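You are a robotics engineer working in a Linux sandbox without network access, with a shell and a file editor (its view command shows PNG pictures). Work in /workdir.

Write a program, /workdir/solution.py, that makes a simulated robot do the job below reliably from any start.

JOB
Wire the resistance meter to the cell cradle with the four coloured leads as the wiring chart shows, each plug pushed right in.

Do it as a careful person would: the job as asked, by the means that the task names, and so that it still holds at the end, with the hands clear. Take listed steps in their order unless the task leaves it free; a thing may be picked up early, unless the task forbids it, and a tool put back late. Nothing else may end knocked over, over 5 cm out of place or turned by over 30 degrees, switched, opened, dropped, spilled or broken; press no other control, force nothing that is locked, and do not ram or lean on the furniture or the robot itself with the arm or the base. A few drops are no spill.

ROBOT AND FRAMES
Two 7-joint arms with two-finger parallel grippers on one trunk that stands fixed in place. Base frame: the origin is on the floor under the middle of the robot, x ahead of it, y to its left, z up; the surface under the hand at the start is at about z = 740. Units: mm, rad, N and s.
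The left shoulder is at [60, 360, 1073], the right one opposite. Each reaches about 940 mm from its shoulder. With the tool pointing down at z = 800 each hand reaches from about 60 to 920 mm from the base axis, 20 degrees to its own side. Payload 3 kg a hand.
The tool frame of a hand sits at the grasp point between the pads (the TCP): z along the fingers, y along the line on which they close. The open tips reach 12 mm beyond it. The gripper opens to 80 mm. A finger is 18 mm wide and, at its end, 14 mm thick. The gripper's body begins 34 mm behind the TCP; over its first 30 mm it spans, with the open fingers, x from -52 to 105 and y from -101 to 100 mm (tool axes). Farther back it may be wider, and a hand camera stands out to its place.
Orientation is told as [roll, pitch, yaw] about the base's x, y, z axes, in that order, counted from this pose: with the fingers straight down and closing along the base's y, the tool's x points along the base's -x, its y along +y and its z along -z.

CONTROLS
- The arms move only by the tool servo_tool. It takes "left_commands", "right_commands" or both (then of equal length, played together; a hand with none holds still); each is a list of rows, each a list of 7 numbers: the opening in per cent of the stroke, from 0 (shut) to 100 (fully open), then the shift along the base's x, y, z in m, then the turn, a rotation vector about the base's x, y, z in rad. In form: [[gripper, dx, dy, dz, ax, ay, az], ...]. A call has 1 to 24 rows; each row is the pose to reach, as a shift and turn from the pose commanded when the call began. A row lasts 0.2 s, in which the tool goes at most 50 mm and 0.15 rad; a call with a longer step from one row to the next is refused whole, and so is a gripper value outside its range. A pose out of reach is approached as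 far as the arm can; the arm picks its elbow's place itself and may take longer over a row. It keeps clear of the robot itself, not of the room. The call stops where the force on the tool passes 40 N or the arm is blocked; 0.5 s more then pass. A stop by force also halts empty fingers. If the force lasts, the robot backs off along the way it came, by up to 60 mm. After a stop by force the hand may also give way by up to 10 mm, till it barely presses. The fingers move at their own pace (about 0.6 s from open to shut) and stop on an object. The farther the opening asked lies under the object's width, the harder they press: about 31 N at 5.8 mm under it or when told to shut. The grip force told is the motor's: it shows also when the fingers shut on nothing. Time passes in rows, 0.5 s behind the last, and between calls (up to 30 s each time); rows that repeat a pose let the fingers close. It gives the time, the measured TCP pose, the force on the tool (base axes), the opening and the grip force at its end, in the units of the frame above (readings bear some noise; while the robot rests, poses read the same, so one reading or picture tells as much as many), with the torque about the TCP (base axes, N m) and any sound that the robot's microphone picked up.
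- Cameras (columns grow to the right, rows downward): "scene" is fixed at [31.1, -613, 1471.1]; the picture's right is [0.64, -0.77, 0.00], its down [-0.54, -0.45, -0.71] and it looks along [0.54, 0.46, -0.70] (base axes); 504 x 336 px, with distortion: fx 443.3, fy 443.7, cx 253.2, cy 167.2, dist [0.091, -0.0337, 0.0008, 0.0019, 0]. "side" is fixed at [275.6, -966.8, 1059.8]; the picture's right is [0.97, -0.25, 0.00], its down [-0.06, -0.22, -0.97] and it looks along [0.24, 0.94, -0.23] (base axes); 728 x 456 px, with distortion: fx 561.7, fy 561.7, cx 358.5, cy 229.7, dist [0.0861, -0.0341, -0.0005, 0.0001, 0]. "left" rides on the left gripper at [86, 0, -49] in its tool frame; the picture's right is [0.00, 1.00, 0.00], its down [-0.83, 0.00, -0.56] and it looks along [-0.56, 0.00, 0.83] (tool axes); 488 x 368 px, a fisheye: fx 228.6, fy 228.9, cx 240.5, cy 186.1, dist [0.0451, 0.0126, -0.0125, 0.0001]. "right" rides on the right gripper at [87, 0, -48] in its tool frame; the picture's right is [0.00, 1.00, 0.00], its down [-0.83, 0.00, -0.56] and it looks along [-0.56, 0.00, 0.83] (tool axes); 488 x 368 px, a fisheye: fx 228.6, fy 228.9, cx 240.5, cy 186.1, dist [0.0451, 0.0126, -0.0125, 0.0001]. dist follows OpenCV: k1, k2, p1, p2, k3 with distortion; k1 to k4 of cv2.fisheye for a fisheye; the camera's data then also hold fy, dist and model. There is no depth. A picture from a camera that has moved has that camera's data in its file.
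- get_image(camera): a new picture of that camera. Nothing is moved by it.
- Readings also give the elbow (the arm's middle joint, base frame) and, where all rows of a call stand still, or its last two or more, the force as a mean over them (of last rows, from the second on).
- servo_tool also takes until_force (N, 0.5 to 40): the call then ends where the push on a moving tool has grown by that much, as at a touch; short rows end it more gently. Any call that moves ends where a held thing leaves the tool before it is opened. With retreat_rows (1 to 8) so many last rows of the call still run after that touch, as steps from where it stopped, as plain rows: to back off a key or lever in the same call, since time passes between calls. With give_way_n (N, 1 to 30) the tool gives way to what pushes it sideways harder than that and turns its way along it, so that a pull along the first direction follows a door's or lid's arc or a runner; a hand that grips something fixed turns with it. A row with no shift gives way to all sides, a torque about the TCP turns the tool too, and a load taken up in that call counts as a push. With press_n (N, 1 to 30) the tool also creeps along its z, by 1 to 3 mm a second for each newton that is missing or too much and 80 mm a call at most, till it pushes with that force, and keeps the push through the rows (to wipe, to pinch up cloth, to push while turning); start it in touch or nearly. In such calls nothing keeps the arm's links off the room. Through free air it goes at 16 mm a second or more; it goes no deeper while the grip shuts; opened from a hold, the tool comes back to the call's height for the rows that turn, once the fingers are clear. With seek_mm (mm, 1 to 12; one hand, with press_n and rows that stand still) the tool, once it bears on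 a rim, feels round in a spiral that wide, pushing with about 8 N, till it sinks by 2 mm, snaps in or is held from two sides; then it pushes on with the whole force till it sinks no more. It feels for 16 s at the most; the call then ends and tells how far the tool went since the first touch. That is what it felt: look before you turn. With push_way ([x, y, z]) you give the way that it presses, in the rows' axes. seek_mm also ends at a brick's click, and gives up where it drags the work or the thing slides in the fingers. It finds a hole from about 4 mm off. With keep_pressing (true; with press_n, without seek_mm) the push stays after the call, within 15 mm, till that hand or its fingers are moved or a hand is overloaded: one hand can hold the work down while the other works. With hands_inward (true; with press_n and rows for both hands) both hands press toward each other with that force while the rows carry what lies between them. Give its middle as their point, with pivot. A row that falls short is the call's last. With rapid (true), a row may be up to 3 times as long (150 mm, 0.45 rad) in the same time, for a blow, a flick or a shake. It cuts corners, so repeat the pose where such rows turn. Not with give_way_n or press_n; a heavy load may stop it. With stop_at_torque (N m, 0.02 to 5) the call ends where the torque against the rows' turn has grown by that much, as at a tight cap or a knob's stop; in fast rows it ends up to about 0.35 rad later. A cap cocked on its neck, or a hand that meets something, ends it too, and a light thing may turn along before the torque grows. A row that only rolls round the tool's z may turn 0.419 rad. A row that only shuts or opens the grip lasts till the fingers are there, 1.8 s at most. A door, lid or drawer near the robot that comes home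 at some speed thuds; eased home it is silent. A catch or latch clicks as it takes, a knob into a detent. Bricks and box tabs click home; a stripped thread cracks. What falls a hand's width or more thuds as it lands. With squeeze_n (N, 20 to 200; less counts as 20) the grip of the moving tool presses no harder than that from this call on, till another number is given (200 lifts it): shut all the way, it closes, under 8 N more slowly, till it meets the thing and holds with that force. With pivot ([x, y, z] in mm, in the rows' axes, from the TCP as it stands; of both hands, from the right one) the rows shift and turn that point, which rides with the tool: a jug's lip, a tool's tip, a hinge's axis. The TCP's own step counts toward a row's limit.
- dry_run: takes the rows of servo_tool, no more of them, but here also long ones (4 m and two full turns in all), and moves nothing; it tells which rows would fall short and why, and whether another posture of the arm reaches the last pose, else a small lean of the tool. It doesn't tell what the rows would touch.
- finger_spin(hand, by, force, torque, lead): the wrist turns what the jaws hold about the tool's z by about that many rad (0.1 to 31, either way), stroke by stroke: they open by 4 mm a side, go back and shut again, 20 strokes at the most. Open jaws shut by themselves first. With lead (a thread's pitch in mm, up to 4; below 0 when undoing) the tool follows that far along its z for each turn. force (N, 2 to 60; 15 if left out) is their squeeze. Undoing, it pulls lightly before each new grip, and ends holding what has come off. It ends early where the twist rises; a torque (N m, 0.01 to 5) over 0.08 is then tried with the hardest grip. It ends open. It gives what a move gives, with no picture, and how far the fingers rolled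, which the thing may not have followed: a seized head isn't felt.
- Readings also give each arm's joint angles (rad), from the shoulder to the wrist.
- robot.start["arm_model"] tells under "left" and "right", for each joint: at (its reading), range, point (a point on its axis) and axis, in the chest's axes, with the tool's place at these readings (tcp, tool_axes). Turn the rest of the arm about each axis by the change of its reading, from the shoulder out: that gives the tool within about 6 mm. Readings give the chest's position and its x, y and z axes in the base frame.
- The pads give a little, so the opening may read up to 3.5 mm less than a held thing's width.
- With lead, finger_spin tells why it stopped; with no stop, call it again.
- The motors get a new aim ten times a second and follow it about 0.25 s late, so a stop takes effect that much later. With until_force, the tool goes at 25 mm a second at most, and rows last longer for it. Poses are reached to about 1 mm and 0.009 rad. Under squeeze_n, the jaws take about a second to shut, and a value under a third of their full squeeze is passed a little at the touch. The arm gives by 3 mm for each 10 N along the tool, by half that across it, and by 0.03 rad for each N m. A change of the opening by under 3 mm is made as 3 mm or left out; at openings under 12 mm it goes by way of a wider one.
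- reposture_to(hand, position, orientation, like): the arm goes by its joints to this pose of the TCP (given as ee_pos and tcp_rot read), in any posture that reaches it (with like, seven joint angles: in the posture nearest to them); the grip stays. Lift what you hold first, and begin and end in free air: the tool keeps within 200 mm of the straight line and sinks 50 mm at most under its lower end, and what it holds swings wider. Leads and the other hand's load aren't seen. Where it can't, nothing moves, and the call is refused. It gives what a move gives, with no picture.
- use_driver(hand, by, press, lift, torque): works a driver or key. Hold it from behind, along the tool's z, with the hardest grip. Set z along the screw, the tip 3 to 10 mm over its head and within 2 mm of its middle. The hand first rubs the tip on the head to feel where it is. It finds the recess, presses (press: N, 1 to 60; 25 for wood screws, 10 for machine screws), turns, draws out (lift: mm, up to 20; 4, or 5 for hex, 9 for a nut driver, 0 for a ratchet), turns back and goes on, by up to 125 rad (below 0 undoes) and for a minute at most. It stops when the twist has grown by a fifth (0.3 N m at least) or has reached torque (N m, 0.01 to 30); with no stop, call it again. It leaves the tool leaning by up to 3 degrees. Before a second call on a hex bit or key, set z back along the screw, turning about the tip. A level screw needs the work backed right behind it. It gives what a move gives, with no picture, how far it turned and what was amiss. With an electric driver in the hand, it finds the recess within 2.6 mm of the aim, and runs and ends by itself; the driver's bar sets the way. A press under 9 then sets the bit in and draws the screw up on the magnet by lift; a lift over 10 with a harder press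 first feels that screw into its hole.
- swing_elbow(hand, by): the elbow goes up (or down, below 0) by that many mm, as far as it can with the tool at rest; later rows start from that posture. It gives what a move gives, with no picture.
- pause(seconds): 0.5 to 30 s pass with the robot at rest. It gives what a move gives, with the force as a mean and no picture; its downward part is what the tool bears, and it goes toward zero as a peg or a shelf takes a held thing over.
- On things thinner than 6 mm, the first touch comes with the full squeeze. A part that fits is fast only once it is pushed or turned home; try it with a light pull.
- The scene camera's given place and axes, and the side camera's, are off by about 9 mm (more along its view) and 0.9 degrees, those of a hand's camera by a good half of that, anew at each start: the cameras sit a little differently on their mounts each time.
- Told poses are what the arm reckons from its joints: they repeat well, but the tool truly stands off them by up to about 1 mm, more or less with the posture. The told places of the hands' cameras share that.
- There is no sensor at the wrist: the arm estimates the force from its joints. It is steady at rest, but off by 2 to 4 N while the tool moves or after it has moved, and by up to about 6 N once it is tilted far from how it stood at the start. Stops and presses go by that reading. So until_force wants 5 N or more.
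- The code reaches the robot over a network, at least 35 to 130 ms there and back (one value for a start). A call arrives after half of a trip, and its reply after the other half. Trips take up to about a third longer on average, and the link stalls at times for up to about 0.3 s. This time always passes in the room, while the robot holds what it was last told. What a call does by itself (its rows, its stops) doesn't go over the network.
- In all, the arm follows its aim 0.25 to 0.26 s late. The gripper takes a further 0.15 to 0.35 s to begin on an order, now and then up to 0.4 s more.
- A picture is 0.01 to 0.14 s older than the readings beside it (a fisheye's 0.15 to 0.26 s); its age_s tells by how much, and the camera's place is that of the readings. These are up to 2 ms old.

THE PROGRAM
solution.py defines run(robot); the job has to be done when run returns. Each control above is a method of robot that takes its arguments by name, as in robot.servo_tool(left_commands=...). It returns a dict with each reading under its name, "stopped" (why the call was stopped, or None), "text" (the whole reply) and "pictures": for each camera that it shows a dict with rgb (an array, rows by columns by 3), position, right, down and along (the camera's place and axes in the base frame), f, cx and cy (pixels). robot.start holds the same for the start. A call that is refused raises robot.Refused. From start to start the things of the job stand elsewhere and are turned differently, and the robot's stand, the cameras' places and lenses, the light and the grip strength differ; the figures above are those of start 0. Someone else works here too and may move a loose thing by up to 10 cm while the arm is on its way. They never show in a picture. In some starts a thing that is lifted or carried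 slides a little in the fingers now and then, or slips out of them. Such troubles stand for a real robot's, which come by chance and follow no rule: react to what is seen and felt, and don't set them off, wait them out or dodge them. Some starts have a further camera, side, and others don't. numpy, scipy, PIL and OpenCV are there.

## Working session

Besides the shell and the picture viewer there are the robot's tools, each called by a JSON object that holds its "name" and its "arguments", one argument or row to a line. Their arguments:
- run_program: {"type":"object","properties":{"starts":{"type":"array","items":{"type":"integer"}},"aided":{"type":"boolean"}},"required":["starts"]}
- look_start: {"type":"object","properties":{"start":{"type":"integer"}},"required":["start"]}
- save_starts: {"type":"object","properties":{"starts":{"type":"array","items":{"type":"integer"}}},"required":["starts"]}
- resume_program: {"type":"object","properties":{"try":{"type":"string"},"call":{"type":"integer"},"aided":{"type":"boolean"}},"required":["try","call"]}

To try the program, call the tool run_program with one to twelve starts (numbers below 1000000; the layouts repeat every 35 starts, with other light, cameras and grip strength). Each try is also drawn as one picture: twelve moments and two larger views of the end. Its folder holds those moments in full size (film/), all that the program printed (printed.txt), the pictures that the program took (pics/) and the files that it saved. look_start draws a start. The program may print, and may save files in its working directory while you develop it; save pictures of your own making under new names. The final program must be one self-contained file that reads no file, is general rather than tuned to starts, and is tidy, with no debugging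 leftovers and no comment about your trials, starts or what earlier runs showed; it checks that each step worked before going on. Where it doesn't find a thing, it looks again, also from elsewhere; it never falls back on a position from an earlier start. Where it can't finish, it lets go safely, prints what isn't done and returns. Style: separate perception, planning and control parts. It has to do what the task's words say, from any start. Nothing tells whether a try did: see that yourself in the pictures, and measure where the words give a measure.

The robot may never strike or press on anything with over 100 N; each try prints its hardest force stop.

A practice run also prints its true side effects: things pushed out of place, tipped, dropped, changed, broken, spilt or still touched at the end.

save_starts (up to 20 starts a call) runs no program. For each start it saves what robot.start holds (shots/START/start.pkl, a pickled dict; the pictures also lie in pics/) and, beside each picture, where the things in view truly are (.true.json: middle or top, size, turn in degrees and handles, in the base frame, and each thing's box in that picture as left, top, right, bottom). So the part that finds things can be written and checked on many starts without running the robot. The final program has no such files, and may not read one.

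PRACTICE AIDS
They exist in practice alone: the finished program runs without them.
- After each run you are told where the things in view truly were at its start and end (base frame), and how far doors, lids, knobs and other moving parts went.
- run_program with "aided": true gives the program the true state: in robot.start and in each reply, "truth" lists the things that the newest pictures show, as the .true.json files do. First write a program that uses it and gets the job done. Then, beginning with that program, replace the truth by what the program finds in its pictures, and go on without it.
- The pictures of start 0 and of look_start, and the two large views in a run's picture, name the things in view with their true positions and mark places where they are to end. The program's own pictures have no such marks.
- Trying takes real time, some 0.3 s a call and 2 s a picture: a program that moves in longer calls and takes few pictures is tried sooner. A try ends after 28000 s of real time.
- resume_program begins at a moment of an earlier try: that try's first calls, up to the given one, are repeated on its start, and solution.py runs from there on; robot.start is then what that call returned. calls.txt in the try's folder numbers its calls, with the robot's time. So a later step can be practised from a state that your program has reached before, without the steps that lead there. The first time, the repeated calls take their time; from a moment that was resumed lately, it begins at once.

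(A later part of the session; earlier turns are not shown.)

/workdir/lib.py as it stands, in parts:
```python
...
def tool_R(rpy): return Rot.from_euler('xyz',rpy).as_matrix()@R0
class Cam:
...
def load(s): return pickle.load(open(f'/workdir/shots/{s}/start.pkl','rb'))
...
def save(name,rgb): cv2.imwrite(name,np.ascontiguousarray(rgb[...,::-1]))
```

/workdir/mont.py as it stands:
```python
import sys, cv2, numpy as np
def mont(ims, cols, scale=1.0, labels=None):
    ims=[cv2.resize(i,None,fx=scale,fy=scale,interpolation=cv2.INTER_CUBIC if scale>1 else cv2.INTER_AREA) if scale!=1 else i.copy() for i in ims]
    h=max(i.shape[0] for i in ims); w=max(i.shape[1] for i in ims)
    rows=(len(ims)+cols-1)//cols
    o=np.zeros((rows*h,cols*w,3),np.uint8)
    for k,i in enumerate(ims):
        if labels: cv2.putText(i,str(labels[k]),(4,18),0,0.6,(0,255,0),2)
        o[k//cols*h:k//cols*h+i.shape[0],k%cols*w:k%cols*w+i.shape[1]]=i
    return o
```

View /workdir/v/a.png

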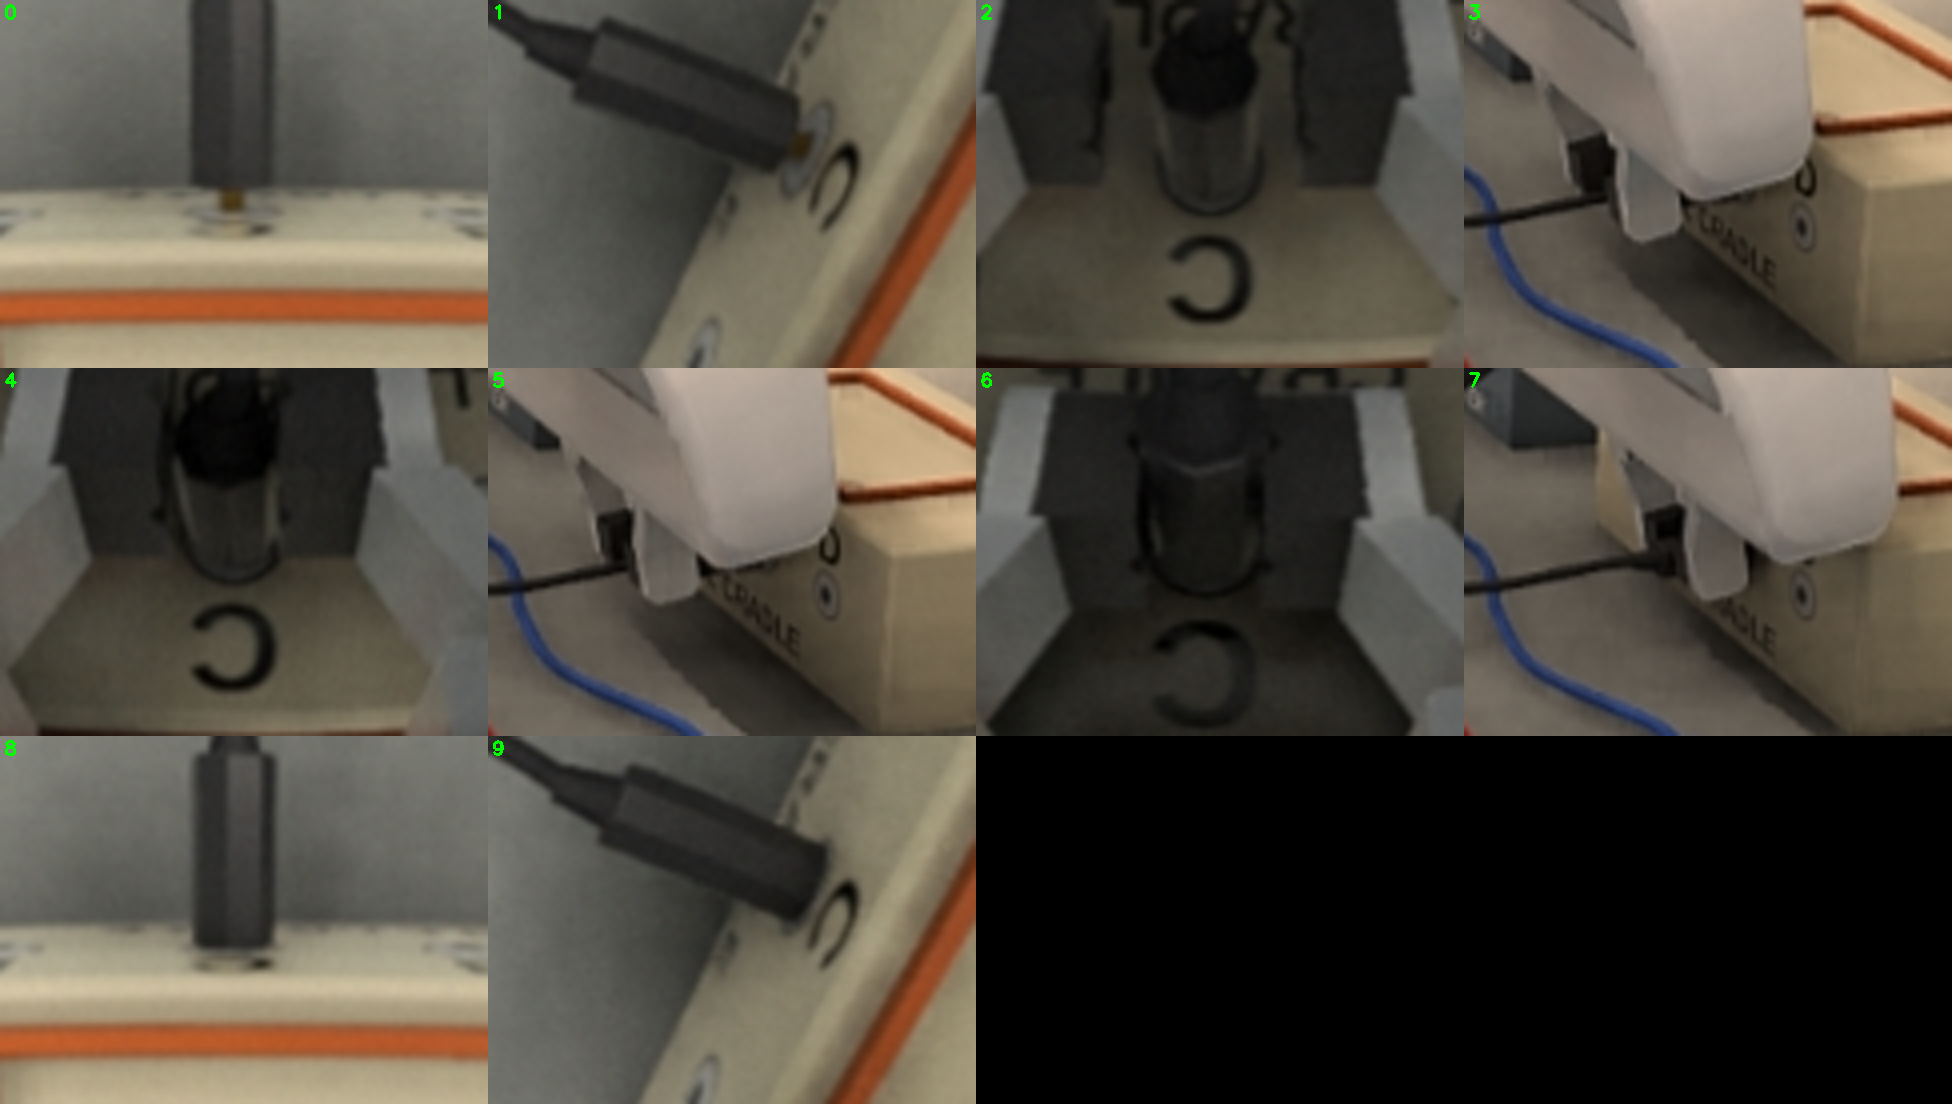

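```bash
cd /workdir; cat > t5.py <<'E'
from lib import *
from mont import mont
ims=[]
for s,h in [(0,'right'),(1,'right'),(9,'right'),(18,'right'),(27,'left'),(16,'left')]:
    d=load(s); p=d['pictures'][h]; print(p['cx'],p['cy'],p['dist'])
    for u in (125,345):
        ims.append(cv2.resize(p['rgb'][230:320,u-40:u+40],None,fx=4,fy=4,interpolation=cv2.INTER_CUBIC))
save('v/a.png',mont(ims,6))
d=load(0)
for h in ('left','right'):
    c=Cam(d['pictures'][h]); R=tool_R(d[h+'_tcp_rot']); print(R.T@(c.p-d[h+'_ee_pos']),(R.T@c.R).round(4))
for s in range(0,35,4):
  d=load(s)
  for h in ('left','right'):
    c=Cam(d['pictures'][h]); R=tool_R(d[h+'_tcp_rot']); print(s,h,(R.T@(c.p-d[h+'_ee_pos'])).round(1),(R.T@c.R)[:,2].round(4),c.cx,c.cy,c.d)
E
python3 t5.py
```

```text
240.5 186.1 [ 0.0451  0.0126 -0.0125  0.0001]
240.5 186.1 [ 0.0451  0.0126 -0.0125  0.0001]
240.5 186.1 [ 0.0451  0.0126 -0.0125  0.0001]
240.5 186.1 [ 0.0451  0.0126 -0.0125  0.0001]
240.5 186.1 [ 0.0451  0.0126 -0.0125  0.0001]
240.5 186.1 [ 0.0451  0.0126 -0.0125  0.0001]
[ 86.29945685   0.58629974 -48.9       ] [[ 2.000e-03 -8.270e-01 -5.622e-01]
 [ 1.000e+00  1.500e-03  1.400e-03]
 [-3.000e-04 -5.622e-01  8.270e-01]]
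[ 88.1   0.7 -48.8] [[ 1.900e-03 -8.270e-01 -5.622e-01]
 [ 1.000e+00  1.300e-03  1.500e-03]
 [-6.000e-04 -5.622e-01  8.270e-01]]
0 left [ 86.3   0.6 -48.9] [-0.5622  0.0014  0.827 ] 240.5 186.1 [ 0.0451  0.0126 -0.0125  0.0001]
0 right [ 88.1   0.7 -48.8] [-0.5622  0.0015  0.827 ] 240.5 186.1 [ 0.0451  0.0126 -0.0125  0.0001]
4 left [ 86.6  -0.3 -49.2] [-5.631e-01  6.000e-04  8.264e-01] 240.5 186.1 [ 0.0451  0.0126 -0.0125  0.0001]
4 right [ 86.4  -1.  -49.3] [-0.563   0.0009  0.8265] 240.5 186.1 [ 0.0451  0.0126 -0.0125  0.0001]
8 left [ 86.8   0.2 -49. ] [-0.5629  0.0009  0.8265] 240.5 186.1 [ 0.0451  0.0126 -0.0125  0.0001]
8 right [ 87.6  -0.4 -49.5] [-5.621e-01  8.000e-04  8.271e-01] 240.5 186.1 [ 0.0451  0.0126 -0.0125  0.0001]
12 left [ 86.4   0.8 -49. ] [-0.5635  0.001   0.8261] 240.5 186.1 [ 0.0451  0.0126 -0.0125  0.0001]
12 right [ 87.4   0.9 -49.5] [-0.5635  0.0013  0.8261] 240.5 186.1 [ 0.0451  0.0126 -0.0125  0.0001]
16 left [ 86.5   0.6 -48.9] [-0.5614 -0.0018  0.8275] 240.5 186.1 [ 0.0451  0.0126 -0.0125  0.0001]
16 right [ 88.3   0.2 -48.8] [-0.5611 -0.0011  0.8278] 240.5 186.1 [ 0.0451  0.0126 -0.0125  0.0001]
20 left [ 85.7  -0.8 -49. ] [-5.627e-01  1.000e-04  8.267e-01] 240.5 186.1 [ 0.0451  0.0126 -0.0125  0.0001]
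20 right [ 84.9  -0.6 -49.7] [-5.618e-01 -1.000e-04  8.273e-01] 240.5 186.1 [ 0.0451  0.0126 -0.0125  0.0001]
24 left [ 86.5   0.2 -48.8] [-5.631e-01  3.000e-04  8.264e-01] 240.5 186.1 [ 0.0451  0.0126 -0.0125  0.0001]
24 right [ 87.1  -0.2 -49.4] [-5.629e-01 -1.000e-04  8.265e-01] 240.5 186.1 [ 0.0451  0.0126 -0.0125  0.0001]
28 left [ 84.8   0.4 -47.8] [-0.5611 -0.0012  0.8278] 240.5 186.1 [ 0.0451  0.0126 -0.0125  0.0001]
28 right [ 85.4   1.1 -49.1] [-5.619e-01 -3.000e-04  8.272e-01] 240.5 186.1 [ 0.0451  0.0126 -0.0125  0.0001]
32 left [ 85.6   0.2 -48.8] [-5.627e-01  7.000e-04  8.266e-01] 240.5 186.1 [ 0.0451  0.0126 -0.0125  0.0001]
32 right [ 85.5   1.1 -49.2] [-0.563   0.002   0.8265] 240.5 186.1 [ 0.0451  0.0126 -0.0125  0.0001]
```

View /workdir/v/a.png

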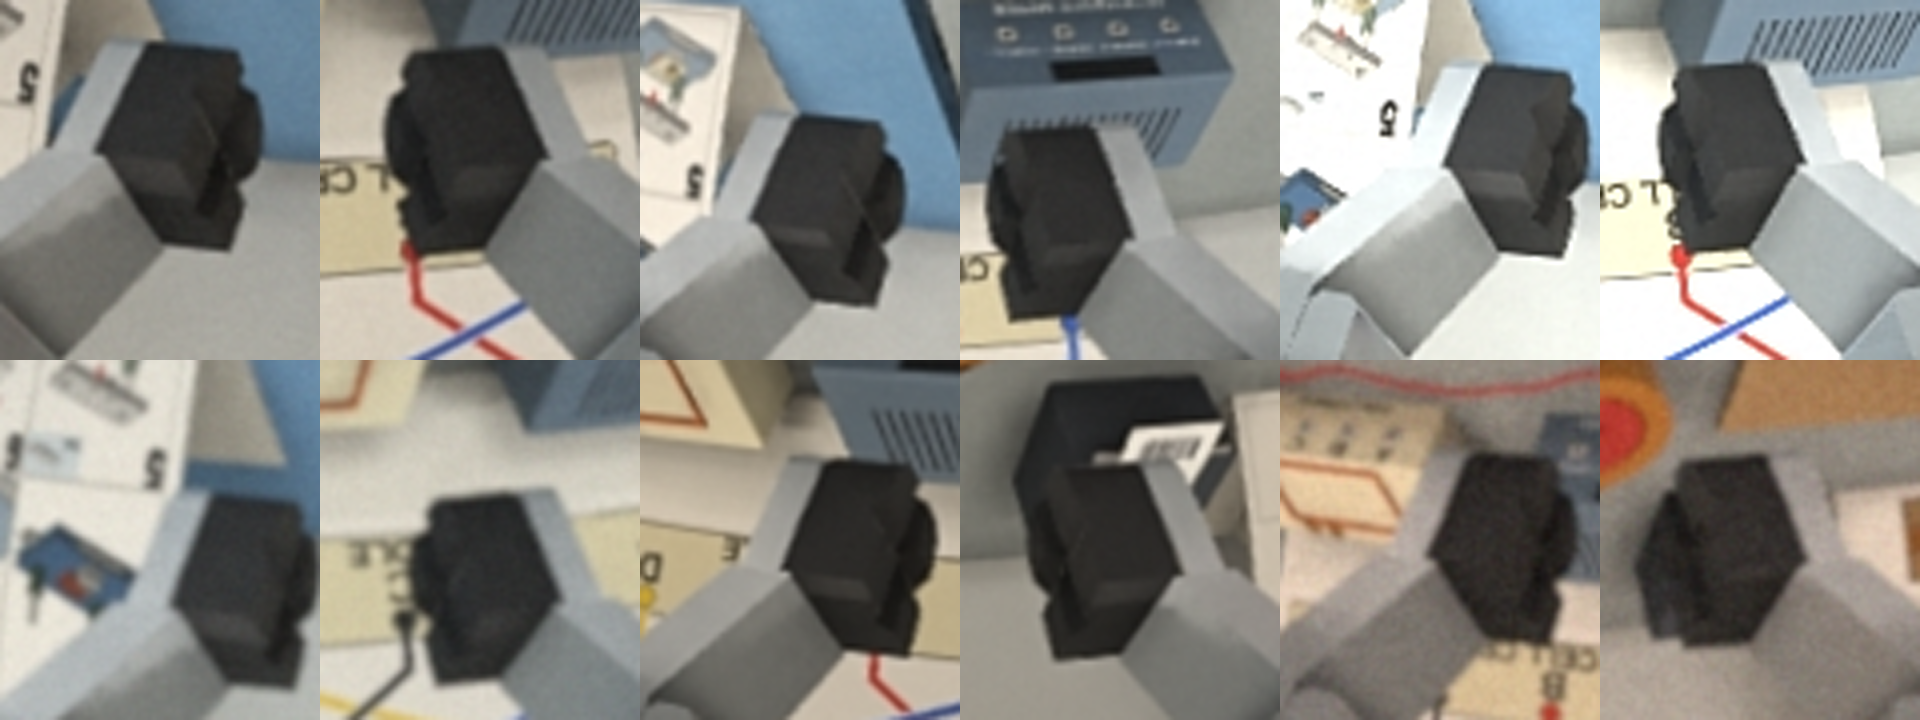

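```bash
cd /workdir; cat > t6.py <<'E'
from lib import *
for run in ('005','007'):
  for p in pickle.load(open(f'runs/{run}_start0/log.pkl','rb')):
    if p['cam']!='right': continue
    h='right'; d=p['r']; c=Cam(p); R=tool_R(d[h+'_tcp_rot']); print(d[h+'_ee_pos'],d[h+'_tcp_rot'],(R.T@(c.p-d[h+'_ee_pos'])).round(1),(R.T@c.R)[:,2].round(4),(R.T@c.R)[:,0].round(4))
E
python3 t6.py
```

```text
[434.6, -396.0, 799.6] [-0.003, -0.203, -1.56] [ 87.4  -1.1 -49.1] [-5.615e-01  1.000e-04  8.275e-01] [1.3e-03 1.0e+00 7.0e-04]
[435.4, -393.9, 754.8] [0.002, -0.196, -1.561] [ 87.3  -1.2 -48.8] [-0.5621  0.0009  0.8271] [ 1.2e-03  1.0e+00 -3.0e-04]
[435.5, -393.8, 754.8] [-0.005, -0.202, -1.56] [ 87.1  -1.3 -49.1] [-0.5617  0.0016  0.8273] [ 1.8e-03  1.0e+00 -7.0e-04]
[434.9, -393.8, 814.3] [0.002, -0.204, -1.559] [ 87.4  -1.3 -48.9] [-0.5626  0.0015  0.8267] [ 1.8e-03  1.0e+00 -5.0e-04]
[560.3, -342.6, 800.6] [0.0, -0.201, 0.005] [ 87.7   0.6 -49.2] [-0.5612  0.001   0.8277] [ 4.e-04  1.e+00 -9.e-04]
[592.4, -342.8, 782.1] [0.0, -0.201, 0.003] [ 87.8   0.7 -49.3] [-0.5612  0.0019  0.8277] [ 0.0013  1.     -0.0014]
[604.6, -343.1, 778.6] [-0.002, -0.183, 0.005] [ 87.4   0.6 -49.1] [-0.5616  0.0019  0.8274] [ 0.0011  1.     -0.0016]
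[679.6, -347.0, 850.0] [0.003, 0.246, 0.002] [ 88.    0.6 -48.8] [-0.5619  0.0013  0.8272] [-1.0e-04  1.0e+00 -1.7e-03]
[619.9, -400.1, 850.0] [0.003, 0.002, -1.203] [ 87.8  -0.9 -49. ] [-0.5614  0.0014  0.8275] [ 2.4e-03  1.0e+00 -1.0e-04]
[591.2, -346.9, 781.0] [0.002, -0.197, -0.007] [ 88.    0.6 -49.3] [-0.5623  0.0018  0.8269] [ 0.0015  1.     -0.0011]
[591.2, -347.0, 781.1] [0.002, -0.197, -0.007] [ 88.    0.6 -49.3] [-0.5623  0.0009  0.8269] [ 3.e-04  1.e+00 -8.e-04]
[616.5, -346.6, 779.5] [-0.002, -0.185, -0.005] [ 87.8   0.4 -49.2] [-0.5611  0.0022  0.8277] [ 0.0013  1.     -0.0018]
[679.6, -347.3, 849.7] [0.007, 0.246, 0.004] [ 88.1   0.6 -48.6] [-5.615e-01 -1.000e-04  8.275e-01] [-1.e-04  1.e+00  0.e+00]
[619.7, -400.0, 850.3] [-0.003, 0.002, -1.201] [ 87.9  -0.8 -48.9] [-5.616e-01 -3.000e-04  8.274e-01] [0.0011 1.     0.0011]
```

```bash
cd /workdir; mkdir -p src; cat > src/a_head.py <<'E'
"""Wire the resistance meter to the cell cradle with four leads, as the wiring chart shows.

Parts: geometry, perception, planning, control, and the job that ties them together.
Units are mm, rad and N in the base frame unless a name or a comment says otherwise.
"""
import itertools
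from dataclasses import dataclass, field

import cv2
import numpy as np
from scipy import ndimage
from scipy.optimize import least_squares, minimize
from scipy.spatial.transform import Rotation

COLOURS = ("red", "yellow", "blue", "black")
HANDS = ("right", "left")
UP = np.array([0.0, 0.0, 1.0])

# The bench and the equipment.
BENCH_Z = 740.0
SOCKET_Z = BENCH_Z + 34.0
SOCKET_PITCH = 38.0
BOX_HALF_WIDTH, BOX_DEPTH = 89.0, 100.0
BOX_HEIGHT = {"meter": 76.0, "cradle": 64.0}
FRAME_Z, FRAME_HALF, FRAME_BEHIND_FACE = BENCH_Z + 62.0, (31.0, 53.0), 45.0

# A plug, along its axis from its middle toward the pin.
BOOT_END, BODY_REAR, BODY_FRONT, PIN_TIP = -27.0, -19.0, 11.0, 27.0
BODY_RADIUS, BOOT_RADIUS, PIN_RADIUS, CORD_RADIUS = 6.3, 3.8, 2.0, 2.5
PLUG_Z = BENCH_Z + 6.5
PLUG_TO_PLUG = 475.0

# The gripper, in its tool frame.
TOOL_DOWN = np.diag([-1.0, 1.0, -1.0])
STROKE = 80.0
PAD_NEAR, PAD_FAR, PAD_THICK, PAD_TIP, PAD_ROOT = 9.0, -9.0, 10.0, 12.0, -6.0


# ======================================================================= geometry

def unit(v):
    v = np.asarray(v, float)
    return v / np.linalg.norm(v, axis=-1, keepdims=True)


def wrap(angle):
    return (angle + np.pi) % (2 * np.pi) - np.pi


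def level(heading):
    """The horizontal unit vector of a heading."""
    return np.array([np.cos(heading), np.sin(heading), 0.0])


def heading_of(v):
    return float(np.arctan2(v[1], v[0]))


@dataclass
class Pose:
    """A tool pose: the TCP and [roll, pitch, yaw], with the yaw not wrapped."""
    p: np.ndarray
    rpy: np.ndarray

    def __post_init__(self):
        self.p, self.rpy = np.array(self.p, float), np.array(self.rpy, float)

    @property
    def R(self):
        return Rotation.from_euler("xyz", self.rpy).as_matrix() @ TOOL_DOWN

    def to_base(self, points):
        return np.asarray(points, float) @ self.R.T + self.p

    def to_tool(self, points):
        return (np.asarray(points, float) - self.p) @ self.R

    def shifted(self, by):
        return Pose(self.p + by, self.rpy)

    def at_height(self, z):
        return Pose([self.p[0], self.p[1], z], self.rpy)

    def toward(self, other, share):
        return Pose(self.p + (other.p - self.p) * share, self.rpy + (other.rpy - self.rpy) * share)


def leaning(p, yaw, lean):
    """The pose at p whose fingers lean toward the heading `yaw`, the camera being behind them."""
    return Pose(p, [0.0, -lean, yaw])


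@dataclass
class Box:
    """The meter or the cradle: the middle of its row of sockets and the heading into them."""
    name: str
    middle: np.ndarray
    yaw: float

    @property
    def inward(self):
        return level(self.yaw)

    @property
    def left(self):
        return level(self.yaw + np.pi / 2)

    def socket(self, index):
        """Sockets are counted from the left, as on the chart."""
        return self.middle + self.left * SOCKET_PITCH * (1.5 - index)

    def distance(self, points):
        """From points to the housing; below zero inside it."""
        d = np.asarray(points, float) - self.middle
        out = np.stack([np.abs(d @ self.inward - BOX_DEPTH / 2) - BOX_DEPTH / 2,
                        np.abs(d @ self.left) - BOX_HALF_WIDTH,
                        np.asarray(points)[..., 2] - BENCH_Z - BOX_HEIGHT[self.name]], -1)
        return np.linalg.norm(np.maximum(out, 0), axis=-1) + np.minimum(out.max(-1), 0)


class View:
    """A picture with its lens and its place; a hand camera's also knows the tool's pose."""

    def __init__(self, picture, tool=None, opening=None):
        self.rgb = np.asarray(picture["rgb"], np.float32)
        self.focal = np.array([picture["f"], picture.get("fy", picture["f"])], float)
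        self.centre = np.array([picture["cx"], picture["cy"]], float)
        self.dist = np.array(picture.get("dist", np.zeros(5)), float)
        self.fisheye = picture.get("model") == "fisheye"
        self.p = np.array(picture["position"], float)
        axes = np.array([picture["right"], picture["down"], picture["along"]], float).T
        self.R = Rotation.from_matrix(axes).as_matrix()
        self.tool, self.opening = tool, opening

    def mount(self, mount):
        """Place the camera by its mount: position and rotation vector in the tool frame."""
        self.p = self.tool.to_base(mount[:3])
        self.R = self.tool.R @ Rotation.from_rotvec(mount[3:]).as_matrix()
        return self

    def told_mount(self):
        return np.r_[self.tool.to_tool(self.p), Rotation.from_matrix(self.tool.R.T @ self.R).as_rotvec()]

    def project(self, points):
        q = (np.asarray(points, float) - self.p) @ self.R
        k = self.dist
        if self.fisheye:
            r = np.hypot(q[..., 0], q[..., 1]) + 1e-9
            angle = np.minimum(np.arctan2(r, q[..., 2]), 1.45)
            a2 = angle * angle
            bent = angle * (1 + a2 * (k[0] + a2 * (k[1] + a2 * (k[2] + a2 * k[3]))))
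            xy = q[..., :2] * (bent / r)[..., None]
        else:
            a, b = (np.clip(q[..., i] / np.maximum(q[..., 2], 1.0), -1.2, 1.2) for i in (0, 1))
            r2 = a * a + b * b
            gain = 1 + r2 * (k[0] + r2 * (k[1] + r2 * k[4]))
            xy = np.stack([a * gain + 2 * k[2] * a * b + k[3] * (r2 + 2 * a * a),
                           b * gain + k[2] * (r2 + 2 * b * b) + 2 * k[3] * a * b], -1)
        return xy * self.focal + self.centre

    def shows(self, points):
        """Which points lie in the picture and aren't hidden by the camera's own gripper."""
        points = np.asarray(points, float)
        uv = self.project(points)
        height, width = self.rgb.shape[:2]
        seen = (uv > 2).all(-1) & (uv[..., 0] < width - 3) & (uv[..., 1] < height - 3)
        if self.fisheye:
            seen &= np.linalg.norm((uv - self.centre) / self.focal, axis=-1) < 1.12
        if self.tool is not None:
            eye = self.tool.to_tool(self.p)
            ray = self.tool.to_tool(points) - eye
            for x in (11.0, 0.0, -11.0):
                share = (x - eye[0]) / np.minimum(ray[..., 0], -1e-6)
                side = np.abs(eye[1] + share * ray[..., 1]) - self.opening / 2
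                z = eye[2] + share * ray[..., 2]
                finger = (z < PAD_TIP + 2) & (side > -2) & (side < 17 + np.clip(PAD_ROOT + 2 - z, 0, 14))
                seen &= ~((share < 1) & (finger | (z < -27)))
        return seen

    def look_up(self, points, image=None):
        return sample(self.rgb if image is None else image, self.project(points))


def sample(image, uv):
    """Bilinear samples of an image at pixel places of any shape."""
    flat = np.asarray(uv, np.float32).reshape(-1, 2)
    padded = np.zeros((-(-len(flat) // 1024) * 1024, 2), np.float32)
    padded[:len(flat)] = flat
    out = cv2.remap(image, padded.reshape(-1, 1024, 2), None, cv2.INTER_LINEAR, borderMode=cv2.BORDER_REPLICATE)
    return out.reshape((-1,) + image.shape[2:])[:len(flat)].reshape(np.shape(uv)[:-1] + image.shape[2:])


def grid(x_range, y_range, z, step):
    """Points of a level plane; rows run along x and columns along y."""
    x, y = np.meshgrid(np.arange(*x_range, step), np.arange(*y_range, step), indexing="ij")
    return np.stack([x, y, np.full_like(x, z)], -1).astype(float)

E
cat > src/b_calib.py <<'E'

# ======================================================================= perception

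def log_grey(view):
    return np.log(view.rgb.mean(-1) + 12.0)


def edge_offsets(image, uv, normals, reach):
    """Along each normal, where the image rises most steeply, and by how much per pixel."""
    steps = np.arange(-reach, reach + 0.01, 0.25)
    line = uv[:, None] + steps[:, None] * normals[:, None]
    slope = sample(image, line + 0.8 * normals[:, None]) - sample(image, line - 0.8 * normals[:, None])
    top = slope.max(1)
    near_top = np.abs(steps - steps[slope.argmax(1)][:, None]) < 1.6
    weight = np.clip(slope - 0.6 * top[:, None], 0, None) * near_top + 1e-9
    return (weight * steps).sum(1) / weight.sum(1), top / 1.6


# ----------------------------------------------------------------------- the camera's mount

def pad_outline(opening, side):
    """Points on four edges of a finger's black pad, the edges' directions and the pad's middle."""
    outer, inner = side * (opening / 2 + PAD_THICK), side * (opening / 2 + 2.0)
    corners = np.array([[PAD_NEAR, inner, PAD_TIP], [PAD_NEAR, outer, PAD_TIP], [PAD_NEAR, outer, PAD_ROOT],
                        [PAD_FAR, outer, PAD_ROOT], [PAD_FAR, inner, PAD_ROOT]])
    shares = np.linspace(0.2, 0.8, 7)[:, None]
    points = np.vstack([a + shares * (b - a) for a, b in zip(corners, corners[1:])])
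    return points, np.repeat(unit(np.diff(corners, axis=0)), len(shares), 0), corners.mean(0)


def find_pad_edges(view):
    """The pads' edges in a picture of the empty hand: tool points, their pixels, the edges' normals."""
    grey = cv2.GaussianBlur(view.rgb.mean(-1), (0, 0), 0.7)
    dark = np.log(grey + 12.0)
    shifts = np.stack(np.meshgrid(np.arange(-24.0, 25), np.arange(-24.0, 25)), -1).reshape(-1, 1, 2)
    found = []
    for side in (-1, 1):
        points, along, middle = pad_outline(view.opening, side)
        uv = view.project(view.tool.to_base(points))
        normals = unit(view.project(view.tool.to_base(points + along)) - uv)[:, ::-1] * [1, -1]
        normals *= np.sign(((uv - view.project(view.tool.to_base(middle))) * normals).sum(1))[:, None]
        inside, outside = sample(dark, uv + shifts - 2 * normals), sample(dark, uv + shifts + 2 * normals)
        score = np.clip(outside - inside, -0.3, 0.6).mean(1) - 0.3 * inside.std(1)
        uv = uv + shifts[score.argmax()]
        offsets, slope = edge_offsets(grey, uv, normals, 3.0)
        good = (slope > 5.0) & (score.max() > 0.15)
        found.append((points[good], (uv + offsets[:, None] * normals)[good], normals[good]))
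    return tuple(np.vstack(part) for part in zip(*found))


def fit_mount(told, pad_views, socket_views, boxes):
    """Fit a hand camera's mount, and with it the boxes, to the pads and sockets that it saw.

    pad_views holds (view, pad edges); socket_views holds (view, box name, socket index, pixel).
    """
    names = sorted({name for _, name, _, _ in socket_views})

    def unpack(x):
        return {name: Box(name, x[6 + 4 * i:9 + 4 * i], x[9 + 4 * i]) for i, name in enumerate(names)}

    def misses(x):
        fitted = unpack(x)
        out = [(x[:3] - told[:3]) / 6.0, (x[3:6] - told[3:]) / 0.012]
        for view, (points, uv, normals) in pad_views:
            miss = view.mount(x[:6]).project(view.tool.to_base(points)) - uv
            out.append((miss * normals).sum(1) / 0.8)
        for view, name, index, uv in socket_views:
            out.append((view.mount(x[:6]).project(fitted[name].socket(index)) - uv) / 0.5)
        out.append([(box.middle[2] - SOCKET_Z) / 1.5 for box in fitted.values()])
        return np.concatenate(out)

    start = np.concatenate([told] + [np.r_[boxes[name].middle, boxes[name].yaw] for name in names])
    scale = np.r_[[1, 1, 1, 0.01, 0.01, 0.01], [1, 1, 1, 0.01] * len(names)]
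    x = least_squares(misses, start, loss="soft_l1", x_scale=scale).x
    misses(x)
    return x[:6], {**boxes, **unpack(x)}


# ----------------------------------------------------------------------- the boxes

def find_cradle_roughly(view):
    """The cradle by the orange frame on its top, or None."""
    step = 2.0
    plane = grid((450.0, 1050.0), (-700.0, 300.0), FRAME_Z, step)
    rgb = np.log(view.look_up(plane) + 12.0)
    orange = (rgb[..., 0] - 0.5 * (rgb[..., 1] + rgb[..., 2])) * view.shows(plane)
    x, y = np.meshgrid(*(np.arange(-h - 14, h + 14.1, step) for h in FRAME_HALF), indexing="ij")
    sides = []
    for across, along, half, length in ((x, y, *FRAME_HALF), (y, x, *FRAME_HALF[::-1])):
        for sign in (-1, 1):
            band = [((np.abs(sign * across - half - d) <= 3) & (np.abs(along) < length - 8)).astype(np.float32)
                    for d in (0, -10, 10)]
            on, within, beyond = (cv2.filter2D(orange.astype(np.float32), -1, b / b.sum()) for b in band)
            sides.append(on - np.maximum(within, beyond))
    score = np.sort(sides, 0)[:3].mean(0)
    best = np.unravel_index(score.argmax(), score.shape)
    if score[best] < 0.06:
        return None
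    return Box("cradle", np.array([plane[best][0] - FRAME_BEHIND_FACE, plane[best][1], SOCKET_Z]), 0.0)


def socket_scores(view, centres, left):
    """How much each place on an upright face looks like a socket: a dark hole in a light ring."""
    turn = np.arange(8) * np.pi / 4
    circle = np.cos(turn)[:, None] * left + np.sin(turn)[:, None] * UP
    grey = log_grey(view)
    hole = view.look_up(centres[..., None, :] + 0.9 * circle[::2], grey).mean(-1)
    ring = view.look_up(centres[..., None, :] + 4.8 * circle, grey)
    return np.where(view.shows(centres), ring.mean(-1) - hole - 1.2 * ring.std(-1), 0.0)


def find_socket_row(view, guess, reach):
    """The box whose four sockets lie within reach (x, y) of the guess, or None."""
    margin = 2 * SOCKET_PITCH
    x, y = guess.middle[:2]
    plane = grid((x - reach[0], x + reach[0]), (y - reach[1] - margin, y + reach[1] + margin), SOCKET_Z, 1.0)
    score = ndimage.maximum_filter(np.clip(socket_scores(view, plane, guess.left), -0.1, 0.6), 3)
    best = (0.0, None)
    for yaw in guess.yaw + np.arange(-0.24, 0.25, 0.02):
        row = np.sort([ndimage.shift(score, -np.round(level(yaw + np.pi / 2)[:2] * SOCKET_PITCH * k), order=0)
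                       for k in (-1.5, -0.5, 0.5, 1.5)], 0)
        total = row.mean(0) + row[0]
        at = np.unravel_index(total.argmax(), total.shape)
        if total[at] > best[0]:
            best = (total[at], Box(guess.name, plane[at], yaw))
    return best[1] if best[0] > 0.2 else None


def find_socket_pixels(view, box):
    """(index, pixel) of each empty socket of the box that the picture shows clearly."""
    out = []
    steps = np.arange(-6.0, 6.1, 0.5)
    offsets = steps[:, None, None] * box.left + steps[None, :, None] * UP
    grey = view.rgb.mean(-1)
    for index in range(4):
        places = box.socket(index) + offsets
        score = socket_scores(view, places, box.left)
        centre = places[np.unravel_index(score.argmax(), score.shape)]
        if score.max() < 0.12 or not view.shows(centre + offsets).all():
            continue
        disc = offsets[np.linalg.norm(offsets, axis=-1) < 4.2]
        for _ in range(4):
            values = view.look_up(centre + disc, grey)
            weight = np.clip(np.percentile(values, 55) - values, 0, None) + 1e-9
            centre = centre + weight @ disc / weight.sum()
        out.append((index, view.project(centre)))
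    return out

E
cat > dev.py <<'E'
import pickle, glob, json, cv2, numpy as np, os
from mont import mont
for _f in sorted(glob.glob('/workdir/src/*.py')): exec(compile(open(_f).read(),_f,'exec'),globals())
def load(s): return pickle.load(open(f'/workdir/shots/{s}/start.pkl','rb'))
def save(name,rgb): cv2.imwrite(name,np.ascontiguousarray(np.clip(rgb,0,255).astype(np.uint8)[...,::-1]))
def hview(d,h,p=None): return View(p or d['pictures'][h],Pose(d[h+'_ee_pos'],d[h+'_tcp_rot']),d[h+'_grip_width'])
np.set_printoptions(precision=3,suppress=True,linewidth=200)
E
cat > t7.py <<'E'
from dev import *
import dev
V=[]
for s in range(35):
    d=load(s)
    for h in HANDS: V.append(hview(d,h))
told=[v.told_mount() for v in V]
print(np.mean(told,0),np.std(told,0))
nom=np.mean(told,0); nom[1]=0
names=['PAD_NEAR','PAD_FAR','PAD_THICK','PAD_TIP','PAD_ROOT']
for it in range(4):
    E=[find_pad_edges(v.mount(nom)) for v in V]
    g0=np.array([getattr(dev,n) for n in names])
    def remap(P,g):
        P=P.copy(); 
        P[:,0]=g[1]+(P[:,0]-g0[1])/(g0[0]-g0[1])*(g[0]-g[1]); P[:,2]=g[4]+(P[:,2]-g0[4])/(g0[3]-g0[4])*(g[3]-g[4]); P[:,1]+=np.sign(P[:,1])*(g[2]-g0[2]); return P
    M=np.array([fit_mount(nom,[(v,e)],[],{})[0] for v,e in zip(V,E)])
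    print('mean',(M-nom).mean(0),'sd',(M-nom).std(0),min(len(e[0]) for e in E))
    def res(x):
        g=x[:5]; r=[]
        for v,e,m in zip(V,E,M):
            mm=m-(M-nom).mean(0)
            r.append(((v.mount(mm).project(v.tool.to_base(remap(e[0],g)))-e[1])*e[2]).sum(1))
        return np.r_[np.concatenate(r),(g[0]+g[1])*100]
    s=least_squares(res,g0,loss='soft_l1',f_scale=0.5); print(s.x,np.median(np.abs(s.fun)),np.percentile(np.abs(s.fun),99))
    for n,x in zip(names,s.x): setattr(dev,n,x)
ims=[]
for k in (0,18,36,55,33,11):
    v=V[k]; im=cv2.resize(v.rgb[220:330,70:410],None,fx=2.8,fy=2.8,interpolation=cv2.INTER_CUBIC)
    for u in E[k][1]: cv2.circle(im,tuple(np.round((u-[70,220]+.5)*2.8-.5).astype(int)),1,(0,255,0),-1)
    ims.append(im)
save('v/a.png',mont([np.clip(i,0,255).astype(np.uint8) for i in ims],2))
E
python3 t7.py
```

```text
[ 86.095   0.026 -49.119  -0.468  -0.468   1.52 ] [0.86  0.715 0.283 0.001 0.001 0.001]
mean [ 1.511  0.866  0.026 -0.005 -0.013  0.003] sd [3.668 3.564 8.031 0.028 0.035 0.027] 32
[ 9.497 -9.5    9.419 10.293 -5.255] 0.3272141989036801 3.862199112391539
mean [ 1.649  0.718  2.197 -0.015 -0.022  0.   ] sd [4.475 2.503 6.097 0.018 0.014 0.015] 29
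[ 9.532 -9.531  9.29   9.213 -5.372] 0.2113193607016102 2.207590486434346
mean [ 0.343 -0.021  0.503 -0.004 -0.004 -0.001] sd [4.62  2.739 5.618 0.009 0.008 0.006] 32
[ 9.506 -9.506  9.304  9.032 -5.369] 0.12494520181739346 0.7537781721423595
mean [ 0.04  -0.111  0.071 -0.001 -0.    -0.001] sd [4.642 2.791 5.56  0.008 0.007 0.005] 32
[ 9.498 -9.498  9.313  9.012 -5.369] 0.11941558873565733 0.663039212774347
```

View /workdir/v/a.png

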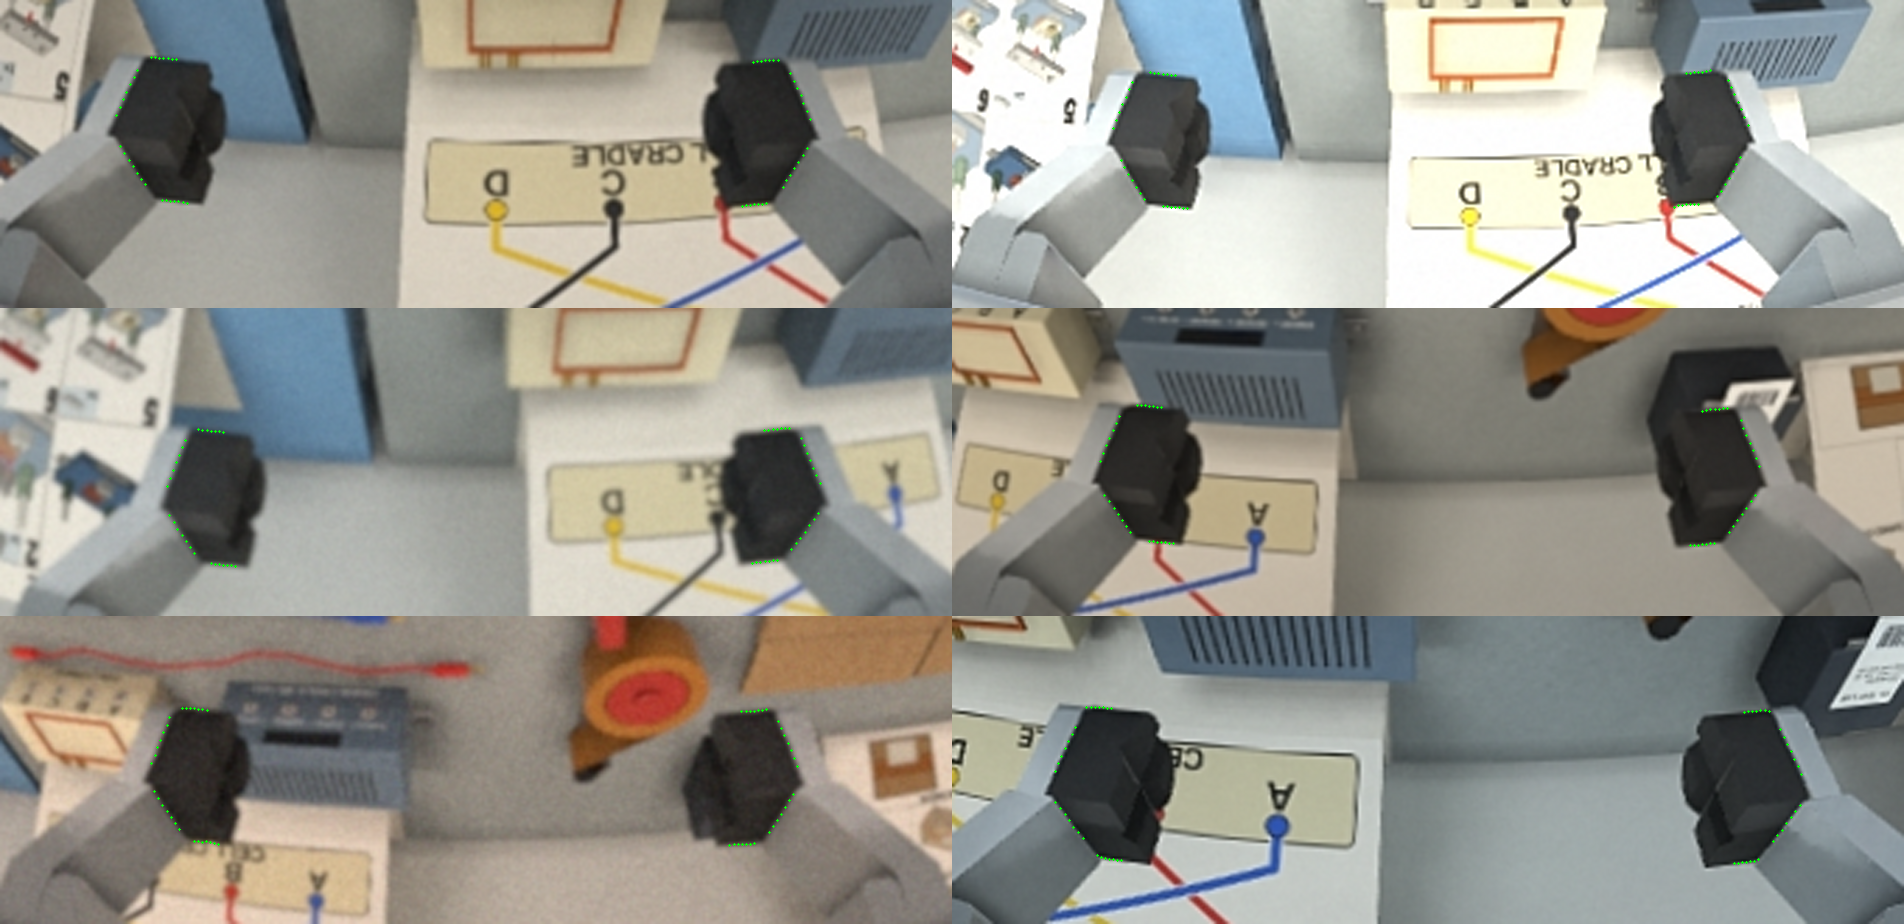

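```bash
cd /workdir; sed -i 's/^PAD_NEAR, PAD_FAR, PAD_THICK, PAD_TIP, PAD_ROOT = .*/FINGER_TIP = 12.0\nPAD_NEAR, PAD_FAR, PAD_THICK, PAD_TIP, PAD_ROOT = 9.5, -9.5, 9.3, 9.0, -5.4/' src/a_head.py
cat > t8.py <<'E'
from dev import *
for s in range(35):
    d=load(s); out=[]
    for h in HANDS:
        v=hview(d,h); m,_=fit_mount(v.told_mount(),[(v,find_pad_edges(v))],[],{}); b=find_cradle_roughly(v.mount(m)); out.append(None if b is None else b.middle[:2])
    for c in ('scene','side'):
        b=find_cradle_roughly(View(d['pictures'][c])); out.append(None if b is None else b.middle[:2])
    print(s,*out)
E
python3 t8.py
```

```text
0 [ 635. -326.] [ 635. -332.] [ 625. -322.] [ 631. -322.]
1 [ 783. -326.] [ 785. -336.] [ 775. -316.] [ 777. -330.]
2 [ 783. -278.] [ 785. -278.] [ 777. -284.] [ 785. -280.]
3 [ 735. -276.] [ 733. -282.] [ 737. -252.] [ 751. -286.]
4 [ 733. -278.] [ 733. -276.] [ 767. -256.] [ 725. -264.]
5 [ 735. -328.] [ 731. -328.] [ 709. -336.] [ 751. -354.]
6 [ 635. -276.] [ 635. -288.] [ 627. -274.] [ 621. -284.]
7 [ 733. -278.] [ 731. -280.] [ 733. -276.] [ 721. -258.]
8 [ 785. -278.] [ 783. -282.] [ 785. -304.] [ 811. -264.]
9 [ 791. -378.] [517.  22.] [ 787. -368.] [ 775. -364.]
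10 [ 735. -276.] [ 725. -270.] [497. 182.] [ 741. -258.]
11 [ 637. -278.] [ 637. -282.] [ 603. -272.] [ 629. -272.]
12 [ 639. -276.] [ 631. -278.] [ 639. -294.] [ 641. -270.]
13 [ 687. -276.] [ 681. -282.] [ 687. -280.] [ 697. -258.]
14 [ 729. -376.] [ 731. -378.] [ 739. -382.] [ 739. -378.]
15 [405.  22.] None [ 735. -260.] [ 719. -268.]
16 [ 447. -134.] None [ 789. -372.] [ 779. -372.]
17 [ 685. -328.] [ 683. -324.] [ 677. -344.] [ 673. -312.]
18 [ 685. -276.] [ 679. -280.] [ 667. -268.] [ 689. -270.]
19 [ 687. -324.] [ 683. -334.] [ 673. -332.] [ 695. -324.]
20 [ 785. -328.] [ 783. -330.] [ 771. -300.] [ 783. -338.]
21 [ 691. -276.] [ 681. -278.] [ 677. -298.] [ 703. -252.]
22 [ 637. -280.] [ 629. -270.] [ 623. -286.] [ 643. -290.]
23 [ 785. -330.] None [ 775. -324.] [ 807. -322.]
24 [ 523. -700.] [ 737. -280.] [ 747. -304.] [ 729. -260.]
25 [ 529. -700.] [ 793. -276.] [ 747. -248.] [ 733. -272.]
26 [ 681. -278.] [ 683. -280.] [ 683. -272.] [ 687. -252.]
27 [ 563. -700.] [ 781. -276.] [ 797. -270.] [ 787. -266.]
28 [ 781. -276.] [ 775. -280.] [ 405. -198.] [ 775. -286.]
29 [ 681. -278.] [ 695. -284.] [ 695. -258.] [ 675. -258.]
30 [ 783. -378.] [ 783. -382.] [ 801. -358.] None
31 [ 789. -274.] [ 781. -278.] [ 773. -282.] [ 781. -276.]
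32 [ 741. -328.] None [ 721. -344.] [ 733. -314.]
33 [ 681. -276.] [ 689. -294.] [ 681. -256.] [ 697. -276.]
34 [ 731. -328.] [ 733. -334.] [ 713. -334.] [ 739. -322.]
```

```bash
cd /workdir; cat > t9.py <<'E'
from dev import *
L=pickle.load(open('runs/003_start0/log.pkl','rb'))
d=load(0); v0=hview(d,'right'); nom=v0.told_mount()
V=[]
for r in L:
    v=View(r['pictures']['right']); Rt=v.R@Rotation.from_rotvec(nom[3:]).as_matrix().T
    rpy=Rotation.from_matrix(Rt@TOOL_DOWN).as_euler('xyz'); e=np.array([-1.2,.6,0]); n=np.array([86.7,0,-49.1])
    V.append(View(r['pictures']['right'],Pose(v.p-e-Rt@n,rpy),80))
nom[:3]=n
pads=[(v,find_pad_edges(v.mount(nom))) for v in (V[0],V[4],V[8])]
m,_=fit_mount(nom,pads,[],{}); print(m-nom)
for v in V: v.mount(m)
c=find_cradle_roughly(V[0]); print(c)
B={'cradle':find_socket_row(V[4],c,(40,30)),'meter':find_socket_row(V[4],Box('meter',c.middle+[0,257,0],0),(40,60))}; print(B)
for it in range(2):
    obs=[(v,n,i,uv) for v in V[:8] for n,b in B.items() for i,uv in find_socket_pixels(v,b) if np.linalg.norm(v.p-b.socket(i))<280]
    m,B=fit_mount(nom,pads,obs,B); print(len(obs),m-nom,B)
    for v in V: v.mount(m)
print(np.array([v.project(B[n].socket(i))-uv for v,n,i,uv in obs]).std(0)); print(B['cradle'].socket(2))
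def top(v,z,x0,x1,y0,y1,st=.5):
    im=v.look_up(grid((x0,x1),(y0,y1),z,st))[::-1,::-1].astype(np.uint8).copy()
    for x in range(x0,x1,20): cv2.line(im,(0,int((x1-x)/st)),(10,int((x1-x)/st)),(255,0,0))
    for y in range(y0,y1,20): cv2.line(im,(int((y1-y)/st),0),(int((y1-y)/st),10),(255,0,0))
    return im
save('v/a.png',mont([top(V[0],804,600,800,-440,-200),top(V[4],804,600,800,-440,-200),top(V[4],816,600,800,-200,40),top(V[4],740,600,800,-320,-80)],4))
E
python3 t9.py
```

```text
[-5.798  1.734 -1.103 -0.025 -0.018 -0.009]
Box(name='cradle', middle=array([ 651., -326.,  774.]), yaw=0.0)
{'cradle': Box(name='cradle', middle=array([ 638., -329.,  774.]), yaw=np.float64(-0.04000000000000009)), 'meter': Box(name='meter', middle=array([636., -71., 774.]), yaw=np.float64(-0.0200000000000001))}
34 [-6.324  2.382 -1.815 -0.015 -0.015 -0.004] {'cradle': Box(name='cradle', middle=array([ 635.096, -327.757,  775.189]), yaw=np.float64(0.008282222020161552)), 'meter': Box(name='meter', middle=array([634.872, -71.583, 775.246]), yaw=np.float64(-0.00223904930918315))}
34 [-6.325  2.382 -1.817 -0.014 -0.015 -0.004] {'cradle': Box(name='cradle', middle=array([ 635.096, -327.758,  775.186]), yaw=np.float64(0.008321946687222824)), 'meter': Box(name='meter', middle=array([634.87 , -71.584, 775.243]), yaw=np.float64(-0.0022070922232411668))}
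[0.436 0.669]
[ 635.254 -346.758  775.186]
```

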